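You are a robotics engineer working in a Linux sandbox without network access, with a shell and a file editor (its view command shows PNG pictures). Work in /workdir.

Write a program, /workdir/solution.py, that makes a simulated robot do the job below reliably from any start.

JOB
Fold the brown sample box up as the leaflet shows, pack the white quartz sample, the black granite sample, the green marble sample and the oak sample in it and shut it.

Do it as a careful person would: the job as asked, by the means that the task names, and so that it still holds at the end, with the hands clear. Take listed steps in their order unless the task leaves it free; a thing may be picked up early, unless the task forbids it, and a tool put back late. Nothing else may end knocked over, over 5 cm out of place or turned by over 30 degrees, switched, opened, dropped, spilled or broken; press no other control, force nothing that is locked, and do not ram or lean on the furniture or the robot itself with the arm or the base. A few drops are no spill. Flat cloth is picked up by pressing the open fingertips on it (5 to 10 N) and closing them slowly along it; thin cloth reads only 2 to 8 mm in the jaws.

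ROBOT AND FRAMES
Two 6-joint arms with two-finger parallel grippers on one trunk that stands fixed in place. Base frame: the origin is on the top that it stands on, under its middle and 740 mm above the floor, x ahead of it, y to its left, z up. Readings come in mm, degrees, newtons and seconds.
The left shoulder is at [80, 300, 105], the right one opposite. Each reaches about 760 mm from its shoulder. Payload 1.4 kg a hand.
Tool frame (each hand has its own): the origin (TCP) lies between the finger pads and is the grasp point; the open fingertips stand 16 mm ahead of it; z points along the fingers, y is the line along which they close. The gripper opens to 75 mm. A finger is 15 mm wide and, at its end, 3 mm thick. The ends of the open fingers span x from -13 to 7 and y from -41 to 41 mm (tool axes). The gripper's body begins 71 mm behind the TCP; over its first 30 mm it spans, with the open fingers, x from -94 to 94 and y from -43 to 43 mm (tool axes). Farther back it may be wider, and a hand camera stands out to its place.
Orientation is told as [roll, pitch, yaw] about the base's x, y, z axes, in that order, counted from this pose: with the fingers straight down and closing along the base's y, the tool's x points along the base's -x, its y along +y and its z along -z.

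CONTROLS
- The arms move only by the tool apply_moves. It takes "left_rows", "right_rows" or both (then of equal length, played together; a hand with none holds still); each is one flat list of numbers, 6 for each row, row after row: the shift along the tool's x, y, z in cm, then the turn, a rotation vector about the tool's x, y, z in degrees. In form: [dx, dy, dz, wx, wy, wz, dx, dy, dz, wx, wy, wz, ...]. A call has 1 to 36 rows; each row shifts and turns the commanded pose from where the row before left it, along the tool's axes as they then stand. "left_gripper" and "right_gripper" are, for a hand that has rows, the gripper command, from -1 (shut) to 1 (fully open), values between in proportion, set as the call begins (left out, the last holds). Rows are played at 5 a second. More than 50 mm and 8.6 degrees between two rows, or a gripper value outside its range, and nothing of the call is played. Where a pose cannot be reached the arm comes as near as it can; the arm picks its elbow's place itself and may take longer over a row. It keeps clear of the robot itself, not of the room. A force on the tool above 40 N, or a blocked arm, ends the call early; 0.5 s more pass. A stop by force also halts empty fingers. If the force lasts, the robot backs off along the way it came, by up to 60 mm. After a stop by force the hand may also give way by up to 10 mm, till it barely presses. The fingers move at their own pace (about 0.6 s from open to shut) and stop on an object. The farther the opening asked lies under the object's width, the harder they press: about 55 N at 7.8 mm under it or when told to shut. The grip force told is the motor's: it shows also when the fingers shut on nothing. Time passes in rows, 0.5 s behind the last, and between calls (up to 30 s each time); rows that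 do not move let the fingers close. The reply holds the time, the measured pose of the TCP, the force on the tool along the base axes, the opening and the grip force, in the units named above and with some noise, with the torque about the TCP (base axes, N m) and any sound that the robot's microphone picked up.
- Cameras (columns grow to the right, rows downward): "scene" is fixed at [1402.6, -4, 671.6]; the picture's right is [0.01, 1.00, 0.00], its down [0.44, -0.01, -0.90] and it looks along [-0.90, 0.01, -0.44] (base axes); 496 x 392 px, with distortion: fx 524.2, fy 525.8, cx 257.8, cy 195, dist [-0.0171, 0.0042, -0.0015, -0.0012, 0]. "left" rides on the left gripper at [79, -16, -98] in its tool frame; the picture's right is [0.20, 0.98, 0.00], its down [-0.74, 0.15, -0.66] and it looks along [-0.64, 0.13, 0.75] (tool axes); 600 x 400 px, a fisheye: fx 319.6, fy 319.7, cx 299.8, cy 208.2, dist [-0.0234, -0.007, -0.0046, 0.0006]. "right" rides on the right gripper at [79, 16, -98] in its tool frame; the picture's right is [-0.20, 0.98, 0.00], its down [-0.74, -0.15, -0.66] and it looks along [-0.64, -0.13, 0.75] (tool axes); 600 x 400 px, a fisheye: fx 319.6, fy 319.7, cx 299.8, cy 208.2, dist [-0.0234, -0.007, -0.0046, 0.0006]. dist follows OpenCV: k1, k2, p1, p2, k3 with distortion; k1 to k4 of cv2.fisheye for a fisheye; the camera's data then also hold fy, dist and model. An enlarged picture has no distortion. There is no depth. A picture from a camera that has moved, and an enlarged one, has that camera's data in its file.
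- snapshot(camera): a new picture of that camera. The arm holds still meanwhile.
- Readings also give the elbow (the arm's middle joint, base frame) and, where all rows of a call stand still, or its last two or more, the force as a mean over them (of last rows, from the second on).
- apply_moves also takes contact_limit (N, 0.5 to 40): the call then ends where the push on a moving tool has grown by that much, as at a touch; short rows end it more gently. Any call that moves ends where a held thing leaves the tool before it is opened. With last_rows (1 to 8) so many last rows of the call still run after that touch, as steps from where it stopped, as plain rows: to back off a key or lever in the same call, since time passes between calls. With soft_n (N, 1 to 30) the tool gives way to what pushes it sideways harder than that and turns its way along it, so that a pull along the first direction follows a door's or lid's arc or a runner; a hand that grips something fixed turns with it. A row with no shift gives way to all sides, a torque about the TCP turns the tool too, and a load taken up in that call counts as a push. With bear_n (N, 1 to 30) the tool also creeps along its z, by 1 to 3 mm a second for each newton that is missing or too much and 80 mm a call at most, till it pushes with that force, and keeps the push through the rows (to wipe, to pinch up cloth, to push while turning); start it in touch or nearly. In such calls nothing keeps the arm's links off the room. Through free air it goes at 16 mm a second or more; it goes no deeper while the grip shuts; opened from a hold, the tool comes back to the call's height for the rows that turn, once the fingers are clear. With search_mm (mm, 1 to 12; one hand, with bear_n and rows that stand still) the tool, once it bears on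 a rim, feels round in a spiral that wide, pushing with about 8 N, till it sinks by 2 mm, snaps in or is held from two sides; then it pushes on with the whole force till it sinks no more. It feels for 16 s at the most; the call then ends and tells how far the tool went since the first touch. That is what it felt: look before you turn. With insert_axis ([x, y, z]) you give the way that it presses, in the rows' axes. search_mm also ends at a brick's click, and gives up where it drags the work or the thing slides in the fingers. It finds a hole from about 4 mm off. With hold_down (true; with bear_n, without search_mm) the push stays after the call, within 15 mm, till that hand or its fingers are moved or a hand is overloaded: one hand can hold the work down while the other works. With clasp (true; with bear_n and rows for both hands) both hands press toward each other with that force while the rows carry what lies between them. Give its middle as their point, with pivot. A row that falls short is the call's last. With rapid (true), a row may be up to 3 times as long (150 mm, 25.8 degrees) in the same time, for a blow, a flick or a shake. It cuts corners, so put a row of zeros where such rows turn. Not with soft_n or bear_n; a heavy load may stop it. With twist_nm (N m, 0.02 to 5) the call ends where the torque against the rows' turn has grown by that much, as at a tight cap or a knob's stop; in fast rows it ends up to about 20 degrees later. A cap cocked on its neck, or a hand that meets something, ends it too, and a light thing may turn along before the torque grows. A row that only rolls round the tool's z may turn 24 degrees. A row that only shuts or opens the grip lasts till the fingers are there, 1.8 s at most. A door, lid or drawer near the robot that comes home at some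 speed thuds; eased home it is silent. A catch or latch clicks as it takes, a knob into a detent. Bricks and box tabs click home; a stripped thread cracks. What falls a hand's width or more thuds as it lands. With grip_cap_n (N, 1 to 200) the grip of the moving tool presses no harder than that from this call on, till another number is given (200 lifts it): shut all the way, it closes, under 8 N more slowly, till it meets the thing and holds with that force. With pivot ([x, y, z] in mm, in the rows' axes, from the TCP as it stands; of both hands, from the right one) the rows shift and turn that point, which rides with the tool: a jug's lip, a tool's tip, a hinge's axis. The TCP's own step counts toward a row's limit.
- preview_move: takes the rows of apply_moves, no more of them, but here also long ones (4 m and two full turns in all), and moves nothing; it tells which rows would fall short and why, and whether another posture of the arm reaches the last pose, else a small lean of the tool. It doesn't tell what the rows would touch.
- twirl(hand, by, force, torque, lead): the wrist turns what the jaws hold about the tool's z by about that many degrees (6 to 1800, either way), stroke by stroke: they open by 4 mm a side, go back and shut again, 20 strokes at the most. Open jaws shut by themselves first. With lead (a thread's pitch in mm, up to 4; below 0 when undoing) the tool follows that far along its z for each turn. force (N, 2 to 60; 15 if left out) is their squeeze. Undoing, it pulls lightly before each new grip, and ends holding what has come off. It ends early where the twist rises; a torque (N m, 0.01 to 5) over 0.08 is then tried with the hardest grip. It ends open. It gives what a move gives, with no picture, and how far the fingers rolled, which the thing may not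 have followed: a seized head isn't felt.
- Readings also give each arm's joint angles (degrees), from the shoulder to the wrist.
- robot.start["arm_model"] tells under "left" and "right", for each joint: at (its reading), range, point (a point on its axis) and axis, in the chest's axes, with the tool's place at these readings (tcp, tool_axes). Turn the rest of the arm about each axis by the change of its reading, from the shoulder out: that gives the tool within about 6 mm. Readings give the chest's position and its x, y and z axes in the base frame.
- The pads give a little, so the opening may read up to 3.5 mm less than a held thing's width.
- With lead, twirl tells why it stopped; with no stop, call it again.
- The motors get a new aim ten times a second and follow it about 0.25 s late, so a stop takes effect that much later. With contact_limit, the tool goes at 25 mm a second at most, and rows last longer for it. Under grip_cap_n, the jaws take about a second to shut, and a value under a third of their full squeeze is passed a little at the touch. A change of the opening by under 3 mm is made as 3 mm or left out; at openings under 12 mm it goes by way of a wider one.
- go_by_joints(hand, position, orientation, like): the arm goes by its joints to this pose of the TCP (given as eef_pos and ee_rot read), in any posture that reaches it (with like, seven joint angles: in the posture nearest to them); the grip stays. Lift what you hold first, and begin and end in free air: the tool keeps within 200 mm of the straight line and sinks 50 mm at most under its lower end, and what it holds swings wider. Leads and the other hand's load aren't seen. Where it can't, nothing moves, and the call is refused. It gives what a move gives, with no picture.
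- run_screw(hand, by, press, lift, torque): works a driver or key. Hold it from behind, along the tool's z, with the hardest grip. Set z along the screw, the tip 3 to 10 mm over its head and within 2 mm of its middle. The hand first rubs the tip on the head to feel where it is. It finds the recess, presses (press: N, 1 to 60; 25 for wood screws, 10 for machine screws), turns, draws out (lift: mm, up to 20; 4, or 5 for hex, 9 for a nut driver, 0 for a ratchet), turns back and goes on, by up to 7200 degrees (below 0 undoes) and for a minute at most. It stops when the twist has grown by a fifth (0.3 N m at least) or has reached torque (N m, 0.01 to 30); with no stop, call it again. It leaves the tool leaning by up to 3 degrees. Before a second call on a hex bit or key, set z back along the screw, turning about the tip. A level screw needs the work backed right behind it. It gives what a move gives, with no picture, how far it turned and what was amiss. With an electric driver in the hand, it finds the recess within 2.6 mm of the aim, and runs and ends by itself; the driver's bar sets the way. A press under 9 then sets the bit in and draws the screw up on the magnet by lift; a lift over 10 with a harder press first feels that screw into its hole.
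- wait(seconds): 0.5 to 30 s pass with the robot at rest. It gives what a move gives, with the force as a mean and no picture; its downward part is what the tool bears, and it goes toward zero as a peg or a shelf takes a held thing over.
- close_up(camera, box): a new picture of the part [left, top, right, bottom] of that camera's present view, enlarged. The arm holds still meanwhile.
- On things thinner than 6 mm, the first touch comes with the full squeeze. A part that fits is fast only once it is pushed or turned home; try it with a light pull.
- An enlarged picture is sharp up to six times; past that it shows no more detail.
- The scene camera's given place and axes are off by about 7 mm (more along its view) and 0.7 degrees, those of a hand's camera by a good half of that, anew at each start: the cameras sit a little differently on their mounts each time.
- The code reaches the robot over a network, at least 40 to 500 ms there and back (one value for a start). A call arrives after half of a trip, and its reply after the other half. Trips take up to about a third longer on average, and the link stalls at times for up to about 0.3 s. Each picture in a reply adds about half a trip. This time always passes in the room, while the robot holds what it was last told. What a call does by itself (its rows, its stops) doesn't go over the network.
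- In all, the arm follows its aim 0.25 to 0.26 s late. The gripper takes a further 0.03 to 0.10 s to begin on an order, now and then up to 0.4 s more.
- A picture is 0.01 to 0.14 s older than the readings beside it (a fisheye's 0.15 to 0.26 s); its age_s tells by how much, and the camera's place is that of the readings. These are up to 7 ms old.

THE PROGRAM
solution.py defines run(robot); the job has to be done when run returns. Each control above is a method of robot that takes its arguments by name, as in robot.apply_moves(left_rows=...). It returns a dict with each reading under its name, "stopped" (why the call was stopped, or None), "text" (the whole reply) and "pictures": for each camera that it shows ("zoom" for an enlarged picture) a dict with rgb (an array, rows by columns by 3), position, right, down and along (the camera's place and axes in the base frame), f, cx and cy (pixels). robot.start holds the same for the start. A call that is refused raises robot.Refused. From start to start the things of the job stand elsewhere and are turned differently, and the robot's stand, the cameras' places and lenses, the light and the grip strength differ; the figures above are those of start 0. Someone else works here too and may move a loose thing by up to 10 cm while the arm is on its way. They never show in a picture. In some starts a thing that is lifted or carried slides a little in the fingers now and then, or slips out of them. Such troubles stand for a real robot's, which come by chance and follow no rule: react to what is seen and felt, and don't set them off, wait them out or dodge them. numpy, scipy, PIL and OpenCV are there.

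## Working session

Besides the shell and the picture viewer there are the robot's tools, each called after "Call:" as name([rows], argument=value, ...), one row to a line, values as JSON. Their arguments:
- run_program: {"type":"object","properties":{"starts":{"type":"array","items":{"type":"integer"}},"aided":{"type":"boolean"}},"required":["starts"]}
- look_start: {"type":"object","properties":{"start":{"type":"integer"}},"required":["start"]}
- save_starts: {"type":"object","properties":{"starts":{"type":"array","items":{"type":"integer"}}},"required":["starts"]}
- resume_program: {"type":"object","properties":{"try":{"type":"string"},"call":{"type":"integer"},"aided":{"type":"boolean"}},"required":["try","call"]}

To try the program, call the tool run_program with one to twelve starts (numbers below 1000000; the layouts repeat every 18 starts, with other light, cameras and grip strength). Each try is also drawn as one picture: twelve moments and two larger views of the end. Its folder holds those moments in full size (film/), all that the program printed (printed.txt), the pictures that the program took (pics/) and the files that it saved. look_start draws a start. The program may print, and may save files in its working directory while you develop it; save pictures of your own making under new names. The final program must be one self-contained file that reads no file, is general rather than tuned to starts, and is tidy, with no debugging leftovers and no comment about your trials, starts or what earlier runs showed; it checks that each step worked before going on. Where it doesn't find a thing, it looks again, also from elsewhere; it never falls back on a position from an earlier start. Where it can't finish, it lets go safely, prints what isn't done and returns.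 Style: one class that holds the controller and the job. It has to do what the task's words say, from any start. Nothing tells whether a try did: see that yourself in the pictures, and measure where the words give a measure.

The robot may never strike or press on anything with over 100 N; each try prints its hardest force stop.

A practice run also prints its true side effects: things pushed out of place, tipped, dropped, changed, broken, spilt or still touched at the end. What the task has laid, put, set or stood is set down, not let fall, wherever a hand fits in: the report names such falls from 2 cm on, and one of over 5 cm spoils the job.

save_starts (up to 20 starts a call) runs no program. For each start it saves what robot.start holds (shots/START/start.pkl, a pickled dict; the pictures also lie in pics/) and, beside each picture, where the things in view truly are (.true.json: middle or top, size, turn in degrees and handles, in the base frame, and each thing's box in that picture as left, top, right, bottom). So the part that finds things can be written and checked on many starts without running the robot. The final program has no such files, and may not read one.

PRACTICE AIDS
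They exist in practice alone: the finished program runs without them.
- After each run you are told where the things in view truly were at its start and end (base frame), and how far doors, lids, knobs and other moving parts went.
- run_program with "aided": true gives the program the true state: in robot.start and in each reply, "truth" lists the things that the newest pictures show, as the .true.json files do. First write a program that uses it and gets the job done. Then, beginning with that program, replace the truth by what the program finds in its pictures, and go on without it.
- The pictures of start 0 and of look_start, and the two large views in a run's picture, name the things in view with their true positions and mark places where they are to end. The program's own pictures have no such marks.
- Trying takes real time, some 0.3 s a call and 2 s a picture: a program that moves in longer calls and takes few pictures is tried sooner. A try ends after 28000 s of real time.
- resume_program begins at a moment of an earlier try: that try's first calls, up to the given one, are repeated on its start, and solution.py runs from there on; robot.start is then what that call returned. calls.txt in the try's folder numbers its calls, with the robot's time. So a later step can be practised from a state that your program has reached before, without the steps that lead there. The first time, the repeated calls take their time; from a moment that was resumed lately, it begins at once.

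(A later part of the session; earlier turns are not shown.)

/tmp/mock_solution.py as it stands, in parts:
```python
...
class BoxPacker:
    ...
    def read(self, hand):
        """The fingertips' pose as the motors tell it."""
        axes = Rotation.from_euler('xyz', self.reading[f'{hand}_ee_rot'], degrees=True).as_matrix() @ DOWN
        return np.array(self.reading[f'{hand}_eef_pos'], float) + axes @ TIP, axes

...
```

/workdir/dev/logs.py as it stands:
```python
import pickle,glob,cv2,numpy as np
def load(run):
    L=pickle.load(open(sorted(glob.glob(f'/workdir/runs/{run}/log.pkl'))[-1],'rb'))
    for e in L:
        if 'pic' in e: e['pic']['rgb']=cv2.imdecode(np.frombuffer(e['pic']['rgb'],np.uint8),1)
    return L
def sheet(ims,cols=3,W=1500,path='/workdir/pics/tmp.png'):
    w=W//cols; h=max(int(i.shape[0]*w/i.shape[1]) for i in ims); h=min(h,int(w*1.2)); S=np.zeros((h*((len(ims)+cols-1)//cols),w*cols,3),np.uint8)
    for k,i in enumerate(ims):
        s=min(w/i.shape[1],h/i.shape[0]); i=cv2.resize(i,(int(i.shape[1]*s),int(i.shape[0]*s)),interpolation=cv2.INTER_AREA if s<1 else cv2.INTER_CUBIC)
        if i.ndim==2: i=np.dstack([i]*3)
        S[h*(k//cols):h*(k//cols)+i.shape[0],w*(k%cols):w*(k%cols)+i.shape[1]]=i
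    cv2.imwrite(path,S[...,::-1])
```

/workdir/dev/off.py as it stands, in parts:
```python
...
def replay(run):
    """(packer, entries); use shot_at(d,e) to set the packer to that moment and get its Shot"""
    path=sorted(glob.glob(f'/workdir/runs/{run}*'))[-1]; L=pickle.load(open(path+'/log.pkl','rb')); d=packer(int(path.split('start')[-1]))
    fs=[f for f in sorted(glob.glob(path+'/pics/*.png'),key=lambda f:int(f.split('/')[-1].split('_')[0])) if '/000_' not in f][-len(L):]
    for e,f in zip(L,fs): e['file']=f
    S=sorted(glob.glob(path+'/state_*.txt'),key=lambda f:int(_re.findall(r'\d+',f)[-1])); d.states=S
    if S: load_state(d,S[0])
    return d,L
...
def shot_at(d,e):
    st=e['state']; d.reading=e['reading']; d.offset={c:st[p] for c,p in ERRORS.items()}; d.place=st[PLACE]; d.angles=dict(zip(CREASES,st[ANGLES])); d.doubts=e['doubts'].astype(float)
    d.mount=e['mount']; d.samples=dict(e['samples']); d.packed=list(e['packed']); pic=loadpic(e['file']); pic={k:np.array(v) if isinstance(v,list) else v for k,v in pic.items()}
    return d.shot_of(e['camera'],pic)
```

```bash
cd /workdir; cat src/h_job.py; cat dev/z.py; cat dev/mk.sh dev/res.sh; cat dev/off.py; cat /tmp/t4.py
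```

```text
    # -------------------------------------------------------------------------------- the steps

    def front_steps(self, angles):
        """Like the other lists of steps, this gives them in groups. Within a group their order is free."""
        flips, on_floor = either_hand((1, -1)), partial(presses, [(0, 25)], 15)
        beside = {sign: partial(presses, [(-25 * sign, 0)], 15) for sign in NAME}
        yield [Step(f'fold the {name} side up', partial(self.fold_side, sign), flips, beside[sign], {f'{name} side': (78, 69)})
               for sign, name in NAME.items() if max(angles[f'{name} {which} ear'] for which in END.values()) < 25]
        yield [Step(f'fold the {name} {which} ear in', partial(self.fold_ear, sign, end), either_hand(),
                    partial(presses, [(-35 * sign, -20 * end)], 12), {f'{name} {which} ear': (88, 72) if end < 0 else (93, 84)})
               for (sign, name), (end, which) in product(NAME.items(), END.items())]
        if angles['front wall'] < 22:
            yield [Step('crease the wall top', self.crease_top, flips, on_floor, {'wall top': (62, 35)})]
            yield [Step('fold the front wall up', self.raise_front, flips, partial(presses, [(0, 5)], 15),
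                        {'front wall': (45, 22), 'wall top': (50, 0), 'left side': (79, 0), 'right side': (79, 0)})]
        yield [Step(words, partial(self.nudge_side, sign), flips, beside[sign], {f'{name} side': (79, 75)}) for sign, name in NAME.items()
               if self.tries[words := f'set the {name} side upright'] <= self.tries['lock the front wall']]
        yield [Step('lock the front wall', self.lock_front, flips, on_floor, {name: (angle, 999) for name, angle in LOCKED.items()})]

    def lid_steps(self, angles):
        on_floor = partial(presses, [(0, -40), (0, -5)], 12)
        wings = [Step(f'bend the {name} wing', partial(self.roll_wing, sign), either_hand((0, 15, 30)), on_floor,
                      {f'{name} lid wing': (70, 55), 'back wall': (38, 0)}) for sign, name in NAME.items()]
        flap = Step('bend the flap', self.roll_flap, either_hand((1, -1), (0, 20)), on_floor, {'lid flap': (58, 40), 'back wall': (22, -9)})
        if not all(is_done(step, angles) for step in wings + [flap]):
            yield [Step('fold the back wall up', self.raise_back, either_hand((1, -1), (20, 35, 50)), None, {'back wall': (38, 25)})]
        yield wings
        yield [flap]
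        yield [Step(f'set the {name} wing', partial(self.press_wing, sign), either_hand((0, 90, 180, 270), (0, 15, 25)),
                    lambda angles, sign=sign: presses([(-40 * sign, 112)], 12, {**angles, 'back wall': 0, 'lid': 0}),
                    {f'{name} lid wing': (98, 88), 'back wall': (15, -9)}) for sign, name in NAME.items()]

    def grip_on(self, name, hand, lean):
        """The best grip on a sample with this hand, for putting it down at this lean, and the room that it has."""
        x, y, yaw = self.samples[name]
        turns = list(product((0, 12), yaw + np.arange(0, 360, 90)))
        grips = [Aim(np.array([x, y, TRAY_FLOOR + GRIP_HEIGHT]), tool(turn, lean + more, turn + 180), 62.) for more, turn in turns]
        rooms = self.room_of(hand, stacked([stacked([raised(grip, 40), raised(grip, 70)]) for grip in grips]), ZERO)[0]
        reach, middles, _ = bulk(hand, stacked(grips))
        others = np.array([(*place[:2], TRAY_FLOOR) for other, place in self.sample_places().items() if other != name] + [999 * UP])
        gaps = np.minimum(gap_between(middles, RADII, others, np.full(len(others), 26)), clear_of_box(self.in_box(stacked(grips)), self.angles))
        rooms = np.min([rooms, 3 * reach, gap_to_robot(middles), 2 * gaps + 5], 0)
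        best = np.argmax(rooms.clip(max=ENOUGH) + rooms / 10 - np.array(turns)[:, 0] / 2)
        return rooms[best], grips[best]

    def packing_steps(self, angles):
        for name in [name for name in SLOTS if name not in self.packed]:
            styles = {}
            for hand, lean in product(HANDS, PICK_LEANS):
                if self.grip_on(name, hand, lean)[0] > LEAST:
                    for heading in (0, 90, 180, 270):
                        if clear_of_box(Aim(np.array([*SLOTS[name], CARD + GRIP_HEIGHT]), tool(heading, lean, heading + 180), 54.), angles) > 1:
                            styles.setdefault(hand, []).append((heading, lean))
            if not styles:
                raise RuntimeError(f'no hand reaches the {name} sample')
            yield [Step(f'pack the {name} sample', partial(self.put_in, SLOTS[name]), styles, None, {}, name)]

    def shutting_steps(self, angles):
        on_front = presses([(0, 3.5 - HALF)], 8, {**angles, 'back wall': 90, 'lid': 48}, WALL + 2)
        yield [Step('fold the lid up', self.fold_lid, either_hand((0, 180)), lambda _: on_front, {'back wall': (42, 25), 'lid': (18, 8)})]
        styles = [(heading, to, 90 + to) for heading in range(0, 360, 45) for to in (-60, -90, -120)]
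        ajar = {**angles, 'back wall': 90, 'lid': 70, 'lid flap': 100}
        step = Step('shut the lid', self.shut_lid, {'left': styles}, lid_lifts, {'back wall': (90, 80), 'lid': (88, 80), 'lid flap': (90, None)})
        gaps = clear_of_box(self.rehearse(step, ajar).aims['left'], ajar)[:, 3]
        yield [step._replace(styles=dict.fromkeys(HANDS, [style for style, gap in zip(styles, gaps) if gap > 0]))]
        yield [Step('press the lid home', self.press_lid, either_hand((1, -1)), None, {'lid': (90, 88)})]

    def groups_left(self):
        """The groups of steps still to do, each with the angles that those before it will leave."""
        angles = self.angles
        for groups in [self.front_steps] * (not self.locked) + [self.lid_steps, self.packing_steps, self.shutting_steps]:
            for group in groups(angles):
                if group := [step for step in group if step.sample or not is_done(step, angles)]:
                    yield group, angles
                    angles = reduce(after, group, angles)

    def plans_left(self):
        return [self.rehearse(step, reduce(after, group[:index], angles)) for group, angles in self.groups_left() for index, step in enumerate(group)]

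    # -------------------------------------------------------------------------------- the job

    def get_ready(self):
        """Draws the hands in, and finds the box, the samples and what else is on the table."""
        self.lenses = {camera: self.shot_of(camera, picture) for camera, picture in self.reading['pictures'].items()}
        for hand in HANDS:
            self.resync(hand)
        self.move({hand: [drawn_in(hand, SIDE[hand] * azimuth_of(self.aim[hand].tip - FOOT[hand]))] for hand in HANDS})
        shots = [self.lenses[hand] for hand in HANDS] + self.survey()
        self.map_table(shots)
        self.find_box(shots)
        self.map_table(shots + self.find_samples(list(SLOTS), self.tray_middle()))

    def make_room(self, group):
        """Slides the box to where the hands can do one of these steps, unless they can where it is. Gives that step's plan."""
        plans, goal = [self.rehearse(step, self.angles) for step in group], None
        for _ in range(8):
            rooms = [self.room_for(plan, self.place) for plan in plans]
            room, plan = max(rooms), plans[np.argmax(rooms)]
            if room >= FAIR and (goal is None or not self.handles()):
                return plan
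            if goal is None:
                chains = [self.plans_left()] if self.handles() else [[plan] for plan in plans]
                goal = max(map(self.find_place, chains), key=lambda found: found[1])[0]
                if room >= LEAST and (goal is None or max(self.room_for(plan, goal) for plan in plans) < room + 3):
                    return plan
                if goal is None:
                    raise RuntimeError('there is no room for it')
            if room >= LEAST and apart(goal, self.place) < 20:
                return plan
            self.carry_out(self.move_toward(goal))
            self.inspect([])
        raise RuntimeError('the box does not get to its place')

    def box_has_stayed(self, *cameras):
        place = self.place
        self.track([self.snap(camera) for camera in cameras])
        return apart(self.place, place) < 15

    def fetch(self, name, hand, lean):
        """Picks a sample up, after a look at it from just above."""
        for _ in range(3):
            grip = self.grip_on(name, hand, lean)[1]
            self.go_to({hand: raised(grip, 70)})
            blocks = self.blocks_in(self.snap(hand), grip.tip, 24)
            if not blocks or blocks[0].merit < 5 or not looks_like(blocks[0].shares, name, self.packed):
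                self.find_samples([name for name in SLOTS if name not in self.packed], grip.tip)
                raise RuntimeError(f'the {name} sample is not where it was')
            self.samples[name] = blocks[0].place
            grip, hover = self.grip_on(name, hand, lean)[1], grip
            if length(grip.tip - hover.tip) < 10 and length(turn_of(grip.axes.T @ hover.axes)) < 20:
                break
        self.move({hand: [raised(grip, 30), raised(grip, 10), grip]}, mm=15)
        self.move({hand: [grip._replace(jaws=0.)]}, still=4)
        if not self.has_sample():
            raise RuntimeError(f'the {name} sample is not in the hand')
        self.carrying = name, grip
        self.move({hand: [raised(grip, 62)._replace(jaws=0.)]}, mm=20)

    def put_back(self):
        """After a mishap with a sample: sets it down where it came from, or finds it if it has slipped out."""
        name, grip = self.carrying
        if self.has_sample():
            self.go_to({self.worker: raised(grip, 62)._replace(jaws=0.)})
            self.set_down(self.in_box(grip))
        else:
            self.carrying = None
            self.find_samples([name], self.pose(self.worker)[0])

    def carry_out(self, plan):
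        """Does a step with the hands that have the most room for it. They look before they touch the box."""
        choice = self.choose(plan, self.place)
        if not choice.hand:
            raise RuntimeError(f'there is no room to {plan.step.words}')
        self.worker, self.level, helper = choice.hand, 0., OTHER[choice.hand]
        if plan.step.sample:
            self.fetch(plan.step.sample, self.worker, choice.style[1])
        if choice.hold:
            hold = [picked(choice.hold, index) for index in range(len(choice.hold.tip))]
            self.go_to({helper: self.in_room(hold[0])})
            if not self.box_has_stayed('scene', helper):
                raise RuntimeError('the box has been moved')
            self.move({helper: [self.in_room(aim) for aim in hold[1:]]}, mm=20)
            self.holding = self.aim[helper]
            if plan.step.holds is lid_lifts:
                self.angles = {**self.angles, 'back wall': 90, 'lid': 70}
        self.go_to({self.worker: self.in_room(picked(choice.aims, 0))})
        if not self.box_has_stayed(*['scene'] * (not self.holding), self.worker):
            raise RuntimeError('the box has been moved')
        plan.step.script(*choice.style)
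        if plan.step.sample:
            self.packed.append(plan.step.sample)
            del self.samples[plan.step.sample]
        if self.holding:
            hold, self.holding = self.holding, None
            self.move({helper: [raised(hold, 0), raised(hold, 80 - hold.tip[2])]})

    def back_off(self):
        """After a mishap: eases the hands, frees them from the card and takes them up."""
        self.holding, self.squeeze = None, FULL_GRIP
        for hand in sorted(HANDS, key=lambda hand: hand != self.worker):
            aim = Aim(*self.pose(hand), self.aim[hand].jaws if self.carrying else max(self.aim[hand].jaws, 24))
            with suppress(RuntimeError):
                if aim.tip[2] < 150:
                    self.move({hand: [aim]}, still=2)
                    self.move({hand: [raised(drawn_back(aim, 25), 10), raised(drawn_back(aim, 40), max(20, 65 - aim.tip[2]))]}, mm=15)
            self.resync(hand)
        if self.carrying:
            self.put_back()

    def attempt(self, group):
        """Does one step of a group and measures what has come of it."""
        step, creases = group[0], []
        try:
            plan = self.make_room(group)
            step = plan.step
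            creases = [name for name, (_, least) in step.result.items() if least is not None]
            self.carry_out(plan)
            self.angles = after(self.angles, step)
        except RuntimeError as trouble:
            print(f'Trying to {step.words}: {trouble}.')
            self.back_off()
        self.tries[step.words] += 1
        self.inspect([name for name in creases if not (self.locked and name in LOCKED)])

    def run(self):
        words = 'find the box and the samples'
        try:
            self.get_ready()
            while group := next(self.groups_left(), [None])[0]:
                words = max((step.words for step in group), key=self.tries.__getitem__)
                if self.tries[words] >= MOST_TRIES:
                    raise RuntimeError('it has not worked in several tries')
                self.attempt(group)
        except (RuntimeError, self.robot.Refused) as trouble:
            print(f'Not done: could not {words} or go on from there, since {trouble}.')
            with suppress(RuntimeError):
                self.back_off()
        with suppress(RuntimeError):
            self.go_to({})


def run(robot):
    BoxPacker(robot).run()

# ---- development only
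import pickle,zlib,base64,time,traceback,os
STATE=None; OVERRIDE=True; VERBOSE=True; STOP_AT=None; TRIES=2; MOVES=6; MOCK=False; FRESH=False; STAY=False; SET={}; STEPS=99
np.set_printoptions(precision=1,suppress=True,linewidth=220)
def AB(k): return ''.join(w[0] for w in k.split()).upper() if k not in('lid','lid flap') else k[-4:].strip()
def FM(v): return ','.join(f'{x:.0f}' for x in v)
class Z(BoxPacker):
    def __init__(s,robot):
        BoxPacker.__init__(s,robot); s.things={}; s.ncall=0; s.log=[]; s.tag='start'; s.fresh={}; s.resumed=False; s.shown={}
        if STATE:
            st=pickle.loads(zlib.decompress(base64.b64decode(STATE))); s.__dict__.update(st); s.resumed=True; s.ncall=NCALL; s.fresh={}
            s.aim={h:Aim(*a) for h,a in s.aim.items()}; s.lenses={k:Shot(*v) for k,v in s.lenses.items()}
            for k in ('to_thing','to_tall','to_void'): setattr(s,k,getattr(s,k).astype(float))
        s.truth(robot.start); s.cpu=time.process_time()
    def say(s,*a): print(f"[{s.ncall} {s.reading['time_s']:.0f}s]",*a)
    def truth(s,r):
        t=r.get('truth')
        for x in (t['things'] if isinstance(t, dict) else t or []):
            k=x['name'].replace('brown sample box', '').strip() or 'box'; s.things[k]=x; s.fresh[k]=s.ncall
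    def call(s,control,**k):
        r=BoxPacker.call(s,control,**k); s.ncall+=1; s.truth(r)
        if r.get('stopped'): s.say('STOPPED',r['stopped'])
        if 'short by' in r['text']: s.say([l for l in r['text'].split('\n') if 'short' in l])
        for l in r['text'].split('\n'):
            if l.startswith('heard'): s.say(l)
        if r.get('pictures'):
            s.log.append(dict(n=s.ncall,tag=s.tag,camera=k['camera'],reading={k:v for k,v in s.reading.items() if k not in('pictures','truth','text')},things=dict(s.things),fresh=dict(s.fresh),
                 state=s.state(),doubts=s.doubts.astype(np.float32),mount=dict(s.mount),samples=dict(s.samples),packed=list(s.packed)))
        return r
    def true_place(s):
        b=s.things.get('box'); return np.array([*b['centre'][:2],b['yaw']],float) if b else s.place
    def true_angles(s): return {k:s.things[k]['now'] if k in s.things else s.angles[k] for k in CREASES}
    def follow(s,shots):
        if MOCK: return [Fit(50,.5,200,s.state(),None) for _ in shots]
        fits=BoxPacker.follow(s,shots); s.lastfits=' '.join(f'{q.camera[0]}{f.match:.2f}/{f.shown:.0f}' for q,f in zip(shots,fits)); return fits
    def compare(s,tag,creases=CREASES):
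        if 'box' not in s.things: return s.say(tag,FM(s.place),getattr(s,'lastfits',''),*[f'{AB(k)} {s.angles[k]:.0f}' for k in creases if creases is not CREASES])
        if MOCK: return
        B,o=frame_of(s.place); e=shift_to(s.place,s.true_place()); T=s.true_angles(); bad=[k for k in CREASES if abs(T[k]-s.angles[k])>10]
        s.say(tag,'at',FM(s.true_place()),'err',FM(e),getattr(s,'lastfits',''),*[f"{AB(k)} {s.angles[k]:.0f}/{T[k]:.0f}" for k in CREASES if k in bad or creases is not CREASES and k in creases])
        if OVERRIDE and s.fresh.get('box',-9)>=s.ncall-3:
            if length(e*[1,1,2])>22: s.say('OVERRIDE place'); s.place=s.true_place(); s.doubt(PLACE,(4,4,2))
            if tag=='inspect':
                if [k for k in bad if k in creases]: s.say('OVERRIDE angles')
                s.angles={**s.angles,**{k:T[k] for k in bad}}
    def track(s,shots): BoxPacker.track(s,shots); s.compare('track')
    def measure(s,creases,shots):
        if MOCK: return True
        r=BoxPacker.measure(s,creases,shots); s.say('measure',r,len(shots),s.lastfits,*[f'{AB(k)} {s.angles[k]:.0f}' for k in creases]); return r
    def inspect(s,creases):
        s.tag='after '+s.tag.replace('after ',''); BoxPacker.inspect(s,creases); s.compare('inspect',creases)
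    def get_ready(s):
        if s.resumed and FRESH:
            s.sent={h:s.read(h) for h in HANDS}; s.aim={h:Aim(*s.pose(h),s.jaws(h)) for h in HANDS}
            for h in HANDS: s.resync(h)
            s.snap('scene'); s.place=s.true_place(); s.angles=s.true_angles(); s.doubt(PLACE,(5,5,2)); s.inspect([])
        if s.resumed: s.tries=Counter(); s.__dict__.update(SET); return
        BoxPacker.get_ready(s); s.compare('found'); s.say('mount',*s.mount.values(),'offs',*s.offset.values())
        s.say(*[f"{k} {FM(v)}"+(f" e{FM(v[:2]-s.things[k+' sample']['centre'][:2])}" if k+' sample' in s.things else '') for k,v in s.samples.items()])
    def find_place(s,plans):
        t=time.process_time(); g=BoxPacker.find_place(s,plans); s.say('goal',g[0] is not None and FM(g[0]),f'{g[1]:.0f} {time.process_time()-t:.0f}s'); return g
    def make_room(s,group):
        if not STAY: return BoxPacker.make_room(s,group)
        return max((s.rehearse(step,s.angles) for step in group),key=lambda p:s.choose(p,s.place).room)
    def carry_out(s,plan):
        c=s.choose(plan,s.place); s.tag=plan.step.words; s.moves=getattr(s,'moves',0)+1
        if s.moves>MOVES: raise SystemExit
        s.say('DO',plan.step.words,FM(plan.step.script.args[0]) if 'move' in s.tag else '',c.hand,c.style,f'room {c.room:.0f}',f'hold {FM(c.hold.tip[-1])} z{FM(100*c.hold.axes[-1][:,2])} up{FM(100*c.hold.axes[-1][2,:2])}' if c.hold else '')
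        BoxPacker.carry_out(s,plan)
    def work(s,*a,**k):
        BoxPacker.work(s,*a,**k)
        if s.rehearsal is None and VERBOSE and not MOCK: s.rep()
    def rep(s):
        B,o=frame_of(s.place); h=s.worker; T=s.true_angles() if 'box' in s.things else {}
        ch={k:v for k,v in T.items() if abs(v-s.shown.get(k,0))>2}; s.shown.update(ch); e=shift_to(s.true_place(),s.place); e[:2]=(e*[1,1,0]@B)[:2]
        s.say('  ',f"{FM((s.pose(h)[0]-o)@B)} e{FM((s.pose(h)[0]-s.aim[h].tip)@B)} F{FM(s.felt(h)@B)} op{s.jaws(h):.0f}",f"H{FM(s.felt(OTHER[h])@B)}" if s.holding else '','|',*[f'{AB(k)}={v:.0f}' for k,v in ch.items()],'| box',FM(e))
    def save(s):
        d={k:v for k,v in s.__dict__.items() if k not in('robot','reading','log','cpu','tries')}
        d['aim']={h:tuple(a) for h,a in s.aim.items()}; d['lenses']={k:tuple(v._replace(edges=None,soft=None,picture={a:b for a,b in v.picture.items() if a!='rgb'})) for k,v in s.lenses.items()}
        for k in ('to_thing','to_tall','to_void'): d[k]=d[k].round().astype(np.int16)
        d['holding']=None
        open(f'state_{s.ncall}.txt','w').write(base64.b64encode(zlib.compress(pickle.dumps(d))).decode()); pickle.dump(s.log,open('log.pkl','wb'))
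    def attempt(s,group):
        s.save(); s.say('STEP',group[0].words,len(group),f'cpu {time.process_time()-s.cpu:.0f}')
        if STOP_AT and STOP_AT in group[0].words or sum(s.tries.values())>=STEPS: raise SystemExit
        s.moves=0
        if max(s.tries[q.words] for q in group)>=TRIES: raise SystemExit
        BoxPacker.attempt(s,group)
def run(robot):
    import sys; out=sys.stdout
    if not MOCK: sys.stdout=open('log.txt','w',buffering=1)
    d=Z(robot)
    try: d.run()
    except SystemExit: pass
    except Exception: traceback.print_exc(file=__import__('sys').stdout)
    d.save(); d.say('END',f'cpu {time.process_time()-d.cpu:.0f}')
    sys.stdout=out; print('END',dict(d.tries) if len(str(d.tries))<90 else [(k,v) for k,v in d.tries.items() if v>1],d.tag)
#!/bin/bash
cd /workdir/dev; cat ../src/[a-x]_*.py "$@" > ../solution.py; python3 -m py_compile ../solution.py
#!/bin/bash
# res.sh RUNGLOB STATECALL[:CALL] files...
cd /workdir/dev; run=$(ls -d ../runs/$1* | tail -1); n=${2%%:*}; c=${2##*:}; shift; shift
cat ../src/[a-x]_*.py z.py "$@" > ../solution.py; echo "NCALL=$c" >> ../solution.py; echo "STATE='$(cat $run/state_$n.txt)'" >> ../solution.py; python3 -m py_compile ../solution.py; basename $run
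# offline: load src, truth maps
import sys,glob,pickle,time; sys.path.insert(0,'/workdir/dev')
from util import truth as _truth
exec(compile(''.join(open(f).read() for f in sorted(glob.glob('/workdir/src/[a-x]_*.py'))),'src','exec'))
np.set_printoptions(precision=1,suppress=True,linewidth=200)
class R0:
    class Refused(Exception): pass
def packer(n):
    r=R0(); r.start=pickle.load(open(f'/workdir/shots/{n%18}/start.pkl','rb')); d=BoxPacker(r); d.rehearsal=None; d.angles={k:0. for k in CREASES}; return d
def rect(t,size=None):
    B,o=frame_of([*t['centre'][:2],t['yaw']]); p=(CELLS-o)@B; s=size or t['size']; return (abs(p[...,0])<s[0]/2)&(abs(p[...,1])<s[1]/2)
def truth_map(d,n,free=False):
    T=_truth(n); b=T['brown sample box']; d.place=np.array([*b['centre'][:2],b['yaw']]); d.T=T
    c=TRAYS.get(n)
    if 'blue sample tray' not in T: T['blue sample tray']=dict(centre=c[:2],yaw=c[2],size=(180,200))
    t=T['blue sample tray']; B,o=frame_of([*t['centre'][:2],t['yaw']])
    d.samples={k:np.array([*(o+B@p)[:2],t['yaw']+y]) for k,p,y in (('white quartz',(-39,48,0),-4),('black granite',(40,-48,0),-4),('green marble',(40,48,0),4),('oak',(-39,-48,0),-3))}
    tall=rect(T['box leaflet']) if n in(5,13) else CELLS[...,0]>9999
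    thing=tall|rect(T['blue sample tray']) if not free else CELLS[...,0]>9999
    void=(CELLS@toward(-50)>410) if n not in(5,13) and not free else CELLS[...,0]<-90
    d.to_tall,d.to_thing,d.to_void=distances_to(tall&(not free)),distances_to(thing),distances_to(void)
def plans(d,steps):
    out=[]; a=dict(d.angles)
    for s in steps:
        out.append(d.rehearse(s,a)); a={**a,**{k:v[0] for k,v in s.result.items()}}
    return out,a
TRAYS={3:(492,-5,45),2:(425,118,-127),4:(511,129,-11),6:(354,201,-172),7:(387,206,148),8:(462,63,143)}
from logs import load,sheet
def shots_of(d,L):
    out=[]
    for e in L:
        d.reading=e['reading']; out.append(d.shot_of(e['tag'].split()[-1],e['pic']))
    return out
def overlay(d,shot,state=None,sc=1):
    im=shot.picture['rgb'].copy(); im[shot.clear==0]=im[shot.clear==0]//2+np.array([0,60,0],np.uint8)
    im=cv2.resize(im,None,fx=sc,fy=sc,interpolation=cv2.INTER_CUBIC)
    l,w=d.sighting(shot,d.state() if state is None else state)
    for (u,v),k in zip(l.points[w>0],l.dark[w>0]): cv2.circle(im,(int(((u+.5)*sc-.5)*8),int(((v+.5)*sc-.5)*8)),6,(255,0,0) if k else (0,0,255),-1,shift=3)
    return im
def cal(d,L,S):
    b=L[0]['things']['box']; tp=np.array([*b['centre'][:2],b['yaw']],float)
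    for h in HANDS:
        m=mount_error([s for s in S if s.camera==h],75.2); d.mount[h]=ZERO if m is None else m
    d.place=tp
    for k in [5,8,6,9,0,7,10,3,4]:
        if k<len(S):
            f=d.aligned(S[k])
            if f.match>.2: d.take_in(f)
def mapim(d):
    im=np.full((*d.to_thing.shape,3),200,np.uint8); im[d.to_void<0]=40; im[d.to_thing<0]=(230,160,60); im[d.to_tall<0]=(220,40,40); im[d.tray]=(40,80,220)
    im=cv2.resize(im,None,fx=4,fy=4,interpolation=cv2.INTER_NEAREST)
    def px(p): return (int((p[1]+805)*.4),int((p[0]+305)*.4))
    B,o=frame_of(d.place)
    for p in card_points(d.angles)[1]@B.T+o: cv2.circle(im,px(p),1,(0,0,0),-1)
    for k,t in d.TT.items():
        if k in('box leaflet','blue sample tray') and 'size' in t:
            B,o=frame_of([*t['centre'][:2],t.get('yaw',0)]); cv2.polylines(im,[np.array([px(o+B@[a*t['size'][0]/2,b*t['size'][1]/2,0]) for a,b in((1,1),(1,-1),(-1,-1),(-1,1))])],True,(0,160,0),2)
    return im[::-1,::-1]
import base64,zlib,re as _re
from util import loadpic
def replay(run):
    """(packer, entries); use shot_at(d,e) to set the packer to that moment and get its Shot"""
    path=sorted(glob.glob(f'/workdir/runs/{run}*'))[-1]; L=pickle.load(open(path+'/log.pkl','rb')); d=packer(int(path.split('start')[-1]))
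    fs=[f for f in sorted(glob.glob(path+'/pics/*.png'),key=lambda f:int(f.split('/')[-1].split('_')[0])) if '/000_' not in f][-len(L):]
    for e,f in zip(L,fs): e['file']=f
    S=sorted(glob.glob(path+'/state_*.txt'),key=lambda f:int(_re.findall(r'\d+',f)[-1])); d.states=S
    if S: load_state(d,S[0])
    return d,L
def load_state(d,f):
    d.__dict__.update(pickle.loads(zlib.decompress(base64.b64decode(open(f).read())))); d.aim={h:Aim(*a) for h,a in d.aim.items()}; d.lenses={k:Shot(*v) for k,v in d.lenses.items()}
    for k in ('to_thing','to_tall','to_void'): setattr(d,k,getattr(d,k).astype(float))
def shot_at(d,e):
    st=e['state']; d.reading=e['reading']; d.offset={c:st[p] for c,p in ERRORS.items()}; d.place=st[PLACE]; d.angles=dict(zip(CREASES,st[ANGLES])); d.doubts=e['doubts'].astype(float)
    d.mount=e['mount']; d.samples=dict(e['samples']); d.packed=list(e['packed']); pic=loadpic(e['file']); pic={k:np.array(v) if isinstance(v,list) else v for k,v in pic.items()}
    return d.shot_of(e['camera'],pic)
exec(open('/workdir/dev/off.py').read())
ims=[]
for r in sorted(glob.glob('/workdir/runs/080*')):
    d,L=replay(r.split('/')[-1]); d.TT=_truth(int(r.split('start')[-1])%18); im=np.ascontiguousarray(mapim(d)[60:440,60:600]); cv2.putText(im,r[-2:],(5,25),0,.9,(0,0,0),2); ims.append(im)
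sheet(ims,3,1620)
```

```bash
cd /workdir; cat dev/mock.py | head -60; cat dev/zm.py; cat dev/e42.py; cat dev/last.sh; ls dev/e4*.py; cat dev/e41.py
```

```text
# dry run of solution.py on a perfect robot (no physics): mock.py [func] [start]
import sys,pickle,json,copy,numpy as np,os,io,contextlib
from scipy.spatial.transform import Rotation as Ro
sys.path.insert(0,'/workdir/dev'); from util import truth
D=np.diag([-1.,1,-1])
class M:
    class Refused(Exception): pass
    def __init__(s,n):
        s.start=pickle.load(open(f'/workdir/shots/{n}/start.pkl','rb')); s.r={k:v for k,v in s.start.items() if k!='pictures'}; s.r['text']=''; s.r['stopped']=None
        s.start['truth']=list(truth(n).values()); s.pics=s.start['pictures']; s.n=n
    def out(s): s.r['time_s']+=1; return copy.deepcopy(s.r)
    def go_by_joints(s,hand,position,orientation): s.r[hand+'_eef_pos']=position; s.r[hand+'_ee_rot']=orientation; return s.out()
    def apply_moves(s,**k):
        for h in('left','right'):
            if h+'_gripper' in k: s.r[h+'_opening']=(k[h+'_gripper']+1)*37.5; assert h+'_rows' in k
            if h+'_rows' in k:
                p=np.array(s.r[h+'_eef_pos'],float); R=Ro.from_euler('xyz',s.r[h+'_ee_rot'],degrees=True).as_matrix()@D
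                rows=np.reshape(k[h+'_rows'],(-1,6)); assert len(rows)<=36
                for w in rows:
                    assert np.linalg.norm(w[:3])<5 and np.linalg.norm(w[3:])<8.6
                    p=p+R@w[:3]*10; R=R@Ro.from_rotvec(np.radians(w[3:])).as_matrix()
                s.r[h+'_eef_pos']=list(p); s.r[h+'_ee_rot']=list(Ro.from_matrix(R@D).as_euler('xyz',degrees=True))
        s.r['time_s']+=len(rows)/5
        return dict(s.out(),text='heard: click' if k.get('grip_cap_n',200)<20 else '')
    def wait(s,seconds): s.r['time_s']+=seconds; return s.out()
    def snapshot(s,camera): return dict(s.out(),pictures={camera:s.pics[camera]})
    def close_up(s,camera,box): return dict(s.out(),pictures={'zoom':s.pics[camera]})
os.makedirs('/tmp/mock',exist_ok=True); os.chdir('/tmp/mock')
g={}; exec(compile(open(os.environ.get('SOL','/workdir/solution.py')).read(),'solution.py','exec'),g)
g['MOCK']=True
for n in (eval('['+sys.argv[2]+']') if len(sys.argv)>2 else [6]):
    m=M(n); print('--- start',n)
    if g.get('STATE'):
        st=pickle.loads(bytes.fromhex(g['STATE']))
        for h,(p,R) in st['sent'].items(): m.go_by_joints(h,list(p-R@g['TIP']),list(Ro.from_matrix(R@D).as_euler('xyz',degrees=True)))
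        m.start=m.out()
    g[sys.argv[1] if len(sys.argv)>1 else 'run'](m); print('time %.0f'%m.r['time_s'])
# mock overrides: truth instead of pictures
import sys; sys.path.insert(0,'/workdir/dev')
def _ready(s):
    g={}; exec(open('/workdir/dev/off.py').read(),g); n=s.robot.n
    s.map_table=lambda shots: g['truth_map'](s,n)
    s.find_box=lambda shots: None; s.find_samples=lambda *a: []; s.tray_middle=lambda: 0
    s.blocks_in=lambda shot,mid,reach: [Block(9,min(s.samples.values(),key=lambda p:length((p-mid)[:2])),np.zeros(4))]
    s.save=lambda: None
    BoxPacker.get_ready(s); s.jaws=lambda h: 45 if "pack" in s.tag and s.reading[h+"_opening"]<1 else s.reading[h+"_opening"]
Z.get_ready=_ready
VERBOSE=False; TRIES=4
class Z(Z):
    def groups_left(s):
        for g in s.packing_steps(s.angles): yield g,s.angles
    def blocks_in(s,shot,mid,reach):
        b=BoxPacker.blocks_in(s,shot,mid,reach); T={n[:5]:np.array(t['centre'][:2]) for n,t in s.things.items() if n.endswith(' sample')}
        def f(q):
            n=min(T,key=lambda n:length(T[n]-q.place[:2])) if T else None
            return f"{q.merit:.0f} {n} e{FM(q.place[:2]-T[n]) if T else ''} [{FM(10*q.shares)}]"
        s.say('blocks',' | '.join(map(f,b))); return b
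#!/bin/bash
# last.sh [N lines] : printed output of the newest run
cd /workdir; date +%T; head -${1:-60} $(ls -d runs/* | tail -1)/log.txt | cut -c1-190
dev/e4.py
dev/e40.py
dev/e41.py
dev/e42.py
TRIES=2
```

```bash
cd /workdir; dev/mk.sh z.py zm.py; cp solution.py /tmp/sol_mock.py; (for n in 5 13 15 16 17; do SOL=/tmp/sol_mock.py OMP_NUM_THREADS=1 python3 dev/mock.py run $n > /tmp/mock_$n.txt 2>&1; done) > /dev/null 2>&1 &
cd /workdir; echo 'TRIES=2' > dev/e43.py; dev/res.sh 079_start0 553 e43.py
```

```text
079_start0
```

Call:
resume_program(try="079_start0", call=553, aided=true)

```text
start 0: the program ran to its end; ended at 1376 s after 16 calls; force stops 0; side effects: none; picture: runs/081_start0/film.png
truly, at the start (base frame, mm): brown sample box middle [181.0, -24.0, 2.0], turned 44.0 degrees; white quartz sample middle [527.0, 187.0, 14.0], turned -154.0 degrees; brown sample box inside top [179.0, -23.0, 3.0], turned 44.0 degrees; black granite sample middle [410.0, 230.0, 14.0], turned -154.0 degrees; green marble sample middle [458.0, 147.0, 14.0], turned -146.0 degrees; oak sample middle [479.0, 270.0, 14.0], turned -153.0 degrees; blue sample tray middle [469.0, 209.0, 6.0], turned -150.0 degrees; brown sample box inner wall middle [288.0, -136.0, 2.0], turned to 0.0 degrees (shut 90.0, open 0.0); brown sample box wall top middle [269.0, -116.0, 2.0], turned to -0.0 degrees (shut 90.0, open 0.0); brown sample box front wall middle [250.0, -97.0, 2.0], turned to -0.0 degrees (shut 90.0, open 0.0); brown sample box left front ear middle [179.0, -167.0, 2.0], turned to -0.0 degrees (shut 90.0, open 0.0); brown sample box right back ear middle [183.0, 118.0, 2.0], turned to 0.0 degrees (shut 90.0, open 0.0); brown sample box right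 front ear middle [324.0, -28.0, 2.0], turned to -0.0 degrees (shut 90.0, open 0.0); brown sample box right side middle [253.0, 46.0, 2.0], turned to -0.0 degrees (shut 90.0, open 0.0); brown sample box right lid wing middle [107.0, 182.0, 2.0], turned to 0.0 degrees (shut 90.0, open 0.0); brown sample box left side middle [108.0, -94.0, 2.0], turned to -0.0 degrees (shut 90.0, open 0.0)
truly, at the end (base frame, mm): brown sample box middle [268.0, 134.0, 2.0], turned -172.0 degrees; white quartz sample middle [527.0, 187.0, 14.0], turned -154.0 degrees; brown sample box inside top [269.0, 132.0, 3.0], turned -172.0 degrees; black granite sample middle [410.0, 230.0, 14.0], turned -154.0 degrees; green marble sample middle [458.0, 147.0, 14.0], turned -146.0 degrees; oak sample middle [479.0, 270.0, 14.0], turned -153.0 degrees; brown sample box wall top middle [258.0, 207.0, 50.0], turned to 83.5 degrees (shut 90.0, open 0.0); brown sample box front wall middle [257.0, 210.0, 26.0], turned to 89.4 degrees (shut 90.0, open 0.0); brown sample box inner wall middle [258.0, 203.0, 27.0], turned to 95.6 degrees (shut 90.0, open 0.0); red t-shirt middle [114.0, 567.0, 34.0], its own corners (two of the hem, then the upper outer ends) [[150.0, 572.0, 1.0], [102.0, 538.0, 1.0], [69.0, 477.0, 1.0], [118.0, 633.0, 1.0]], the middle of its top edge [86.0, 545.0, 60.0], 17% lying open; brown sample box lid flap middle [308.0, -136.0, 39.0], turned to 64.5 degrees (shut 90.0, open 0.0); brown sample box left side middle [344.0, 145.0, 26.0], turned to 88.9 degrees (shut 90.0, open 0.0); brown sample box right side middle [192.0, 123.0, 26.0], turned to 89.5 degrees (shut 90.0, open 0.0); blue sample tray middle [469.0, 209.0, 6.0], turned -150.0 degrees; brown sample box right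 lid wing middle [229.0, -71.0, 32.0], turned to 98.1 degrees (shut 90.0, open 0.0); brown sample box left back ear middle [328.0, 69.0, 26.0], turned to 90.3 degrees (shut 90.0, open 0.0)
truly, parts that move: brown sample box inner wall turns from 90 (shut) to 0 (open) degrees: 0 at the start, 0 to 95.6 on the way, 95.6 at the end; brown sample box wall top turns from 90 (shut) to 0 (open) degrees: -0 at the start, -0 to 83.5 on the way, 83.5 at the end; brown sample box front wall turns from 90 (shut) to 0 (open) degrees: -0 at the start, -0 to 89.4 on the way, 89.4 at the end; brown sample box left front ear turns from 90 (shut) to 0 (open) degrees: -0 at the start, -0 to 89.6 on the way, 89.6 at the end; brown sample box right back ear turns from 90 (shut) to 0 (open) degrees: 0 at the start, 0 to 92.7 on the way, 92.7 at the end; brown sample box right front ear turns from 90 (shut) to 0 (open) degrees: -0 at the start, -0 to 89.6 on the way, 89.6 at the end; brown sample box right side turns from 90 (shut) to 0 (open) degrees: -0 at the start, -0 to 89.5 on the way, 89.5 at the end; brown sample box right lid wing turns from 90 (shut) to 0 (open) degrees: 0 at the start, 0 to 98.2 on the way, 98.1 at the end
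END {'pack the white quartz sample': 1} after pack the white quartz sample
```

```bash
cd /workdir; dev/last.sh 60
```

```text
09:56:32
[553 1332s] STEP pack the white quartz sample 1 cpu 0
[553 1332s] DO pack the white quartz sample  left (90, 24) room 40 
Trying to pack the white quartz sample: the white quartz sample is not where it was.
[564 1363s] track at 268,134,-172 err -0,-3,-0 s0.59/347 r0.54/298
[564 1363s] measure True 2 s0.59/347 r0.55/298
[564 1363s] inspect at 268,134,-172 err -0,-3,-0 s0.59/347 r0.55/298
Not done: could not pack the white quartz sample or go on from there, since no hand reaches the white quartz sample.
[569 1376s] END cpu 6
```

```bash
cd /workdir; cat > /tmp/t5.py <<'E'
exec(open('/workdir/dev/off.py').read())
d,L=replay(sys.argv[1]); ims=[]
for e in L[:13]:
    s=shot_at(d,e); im=s.picture['rgb'].copy(); im[s.clear==0]=im[s.clear==0]//2+np.array([0,60,0],np.uint8); im=cv2.resize(im,(600,400)); cv2.putText(im,f"{e['n']} {e['camera']}",(5,25),0,.8,(255,255,0),2); ims.append(im)
sheet(ims[:12],4,1900)
E
OMP_NUM_THREADS=1 python3 /tmp/t5.py 080_start23; cat /tmp/mock_5.txt | tail -20
```

```text
[40 93s] STEP fold the left side up 1 cpu 11
[40 93s] goal 300,-20,-80 15 3s
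[40 93s] DO move the box 280,0,-90 right (0, -1, 25) room 25 
[52 116s] DO move the box 300,-20,-80 left (0, -1, 12) room 11 
[64 143s] DO fold the left side up  left (-1,) room 16 hold 25,0,2 z-62,0,-79 up-44,-44
[88 202s] STEP fold the left front ear in 4 cpu 26
[88 202s] DO fold the right back ear in  right () room 28 hold -35,-20,2 z31,31,-90 up-31,-31
[103 243s] STEP fold the left front ear in 3 cpu 30
[103 243s] DO fold the left front ear in  left () room 21 hold 35,20,2 z-44,-44,-79 up-44,44
[119 289s] STEP fold the left back ear in 2 cpu 34
[119 289s] goal 260,-40,80 15 5s
[119 289s] DO move the box 400,20,-70 left (180, 1, 12) room 40 
Trying to fold the left back ear in: no hand can move the box.
[138 322s] STEP fold the left back ear in 2 cpu 46
[138 322s] goal 260,-40,80 16 4s
Trying to fold the left back ear in: no hand can move the box.
[145 331s] STEP fold the left back ear in 2 cpu 54
[145 331s] END cpu 54
END [('fold the left back ear in', 2)] after move the box
time 331
```

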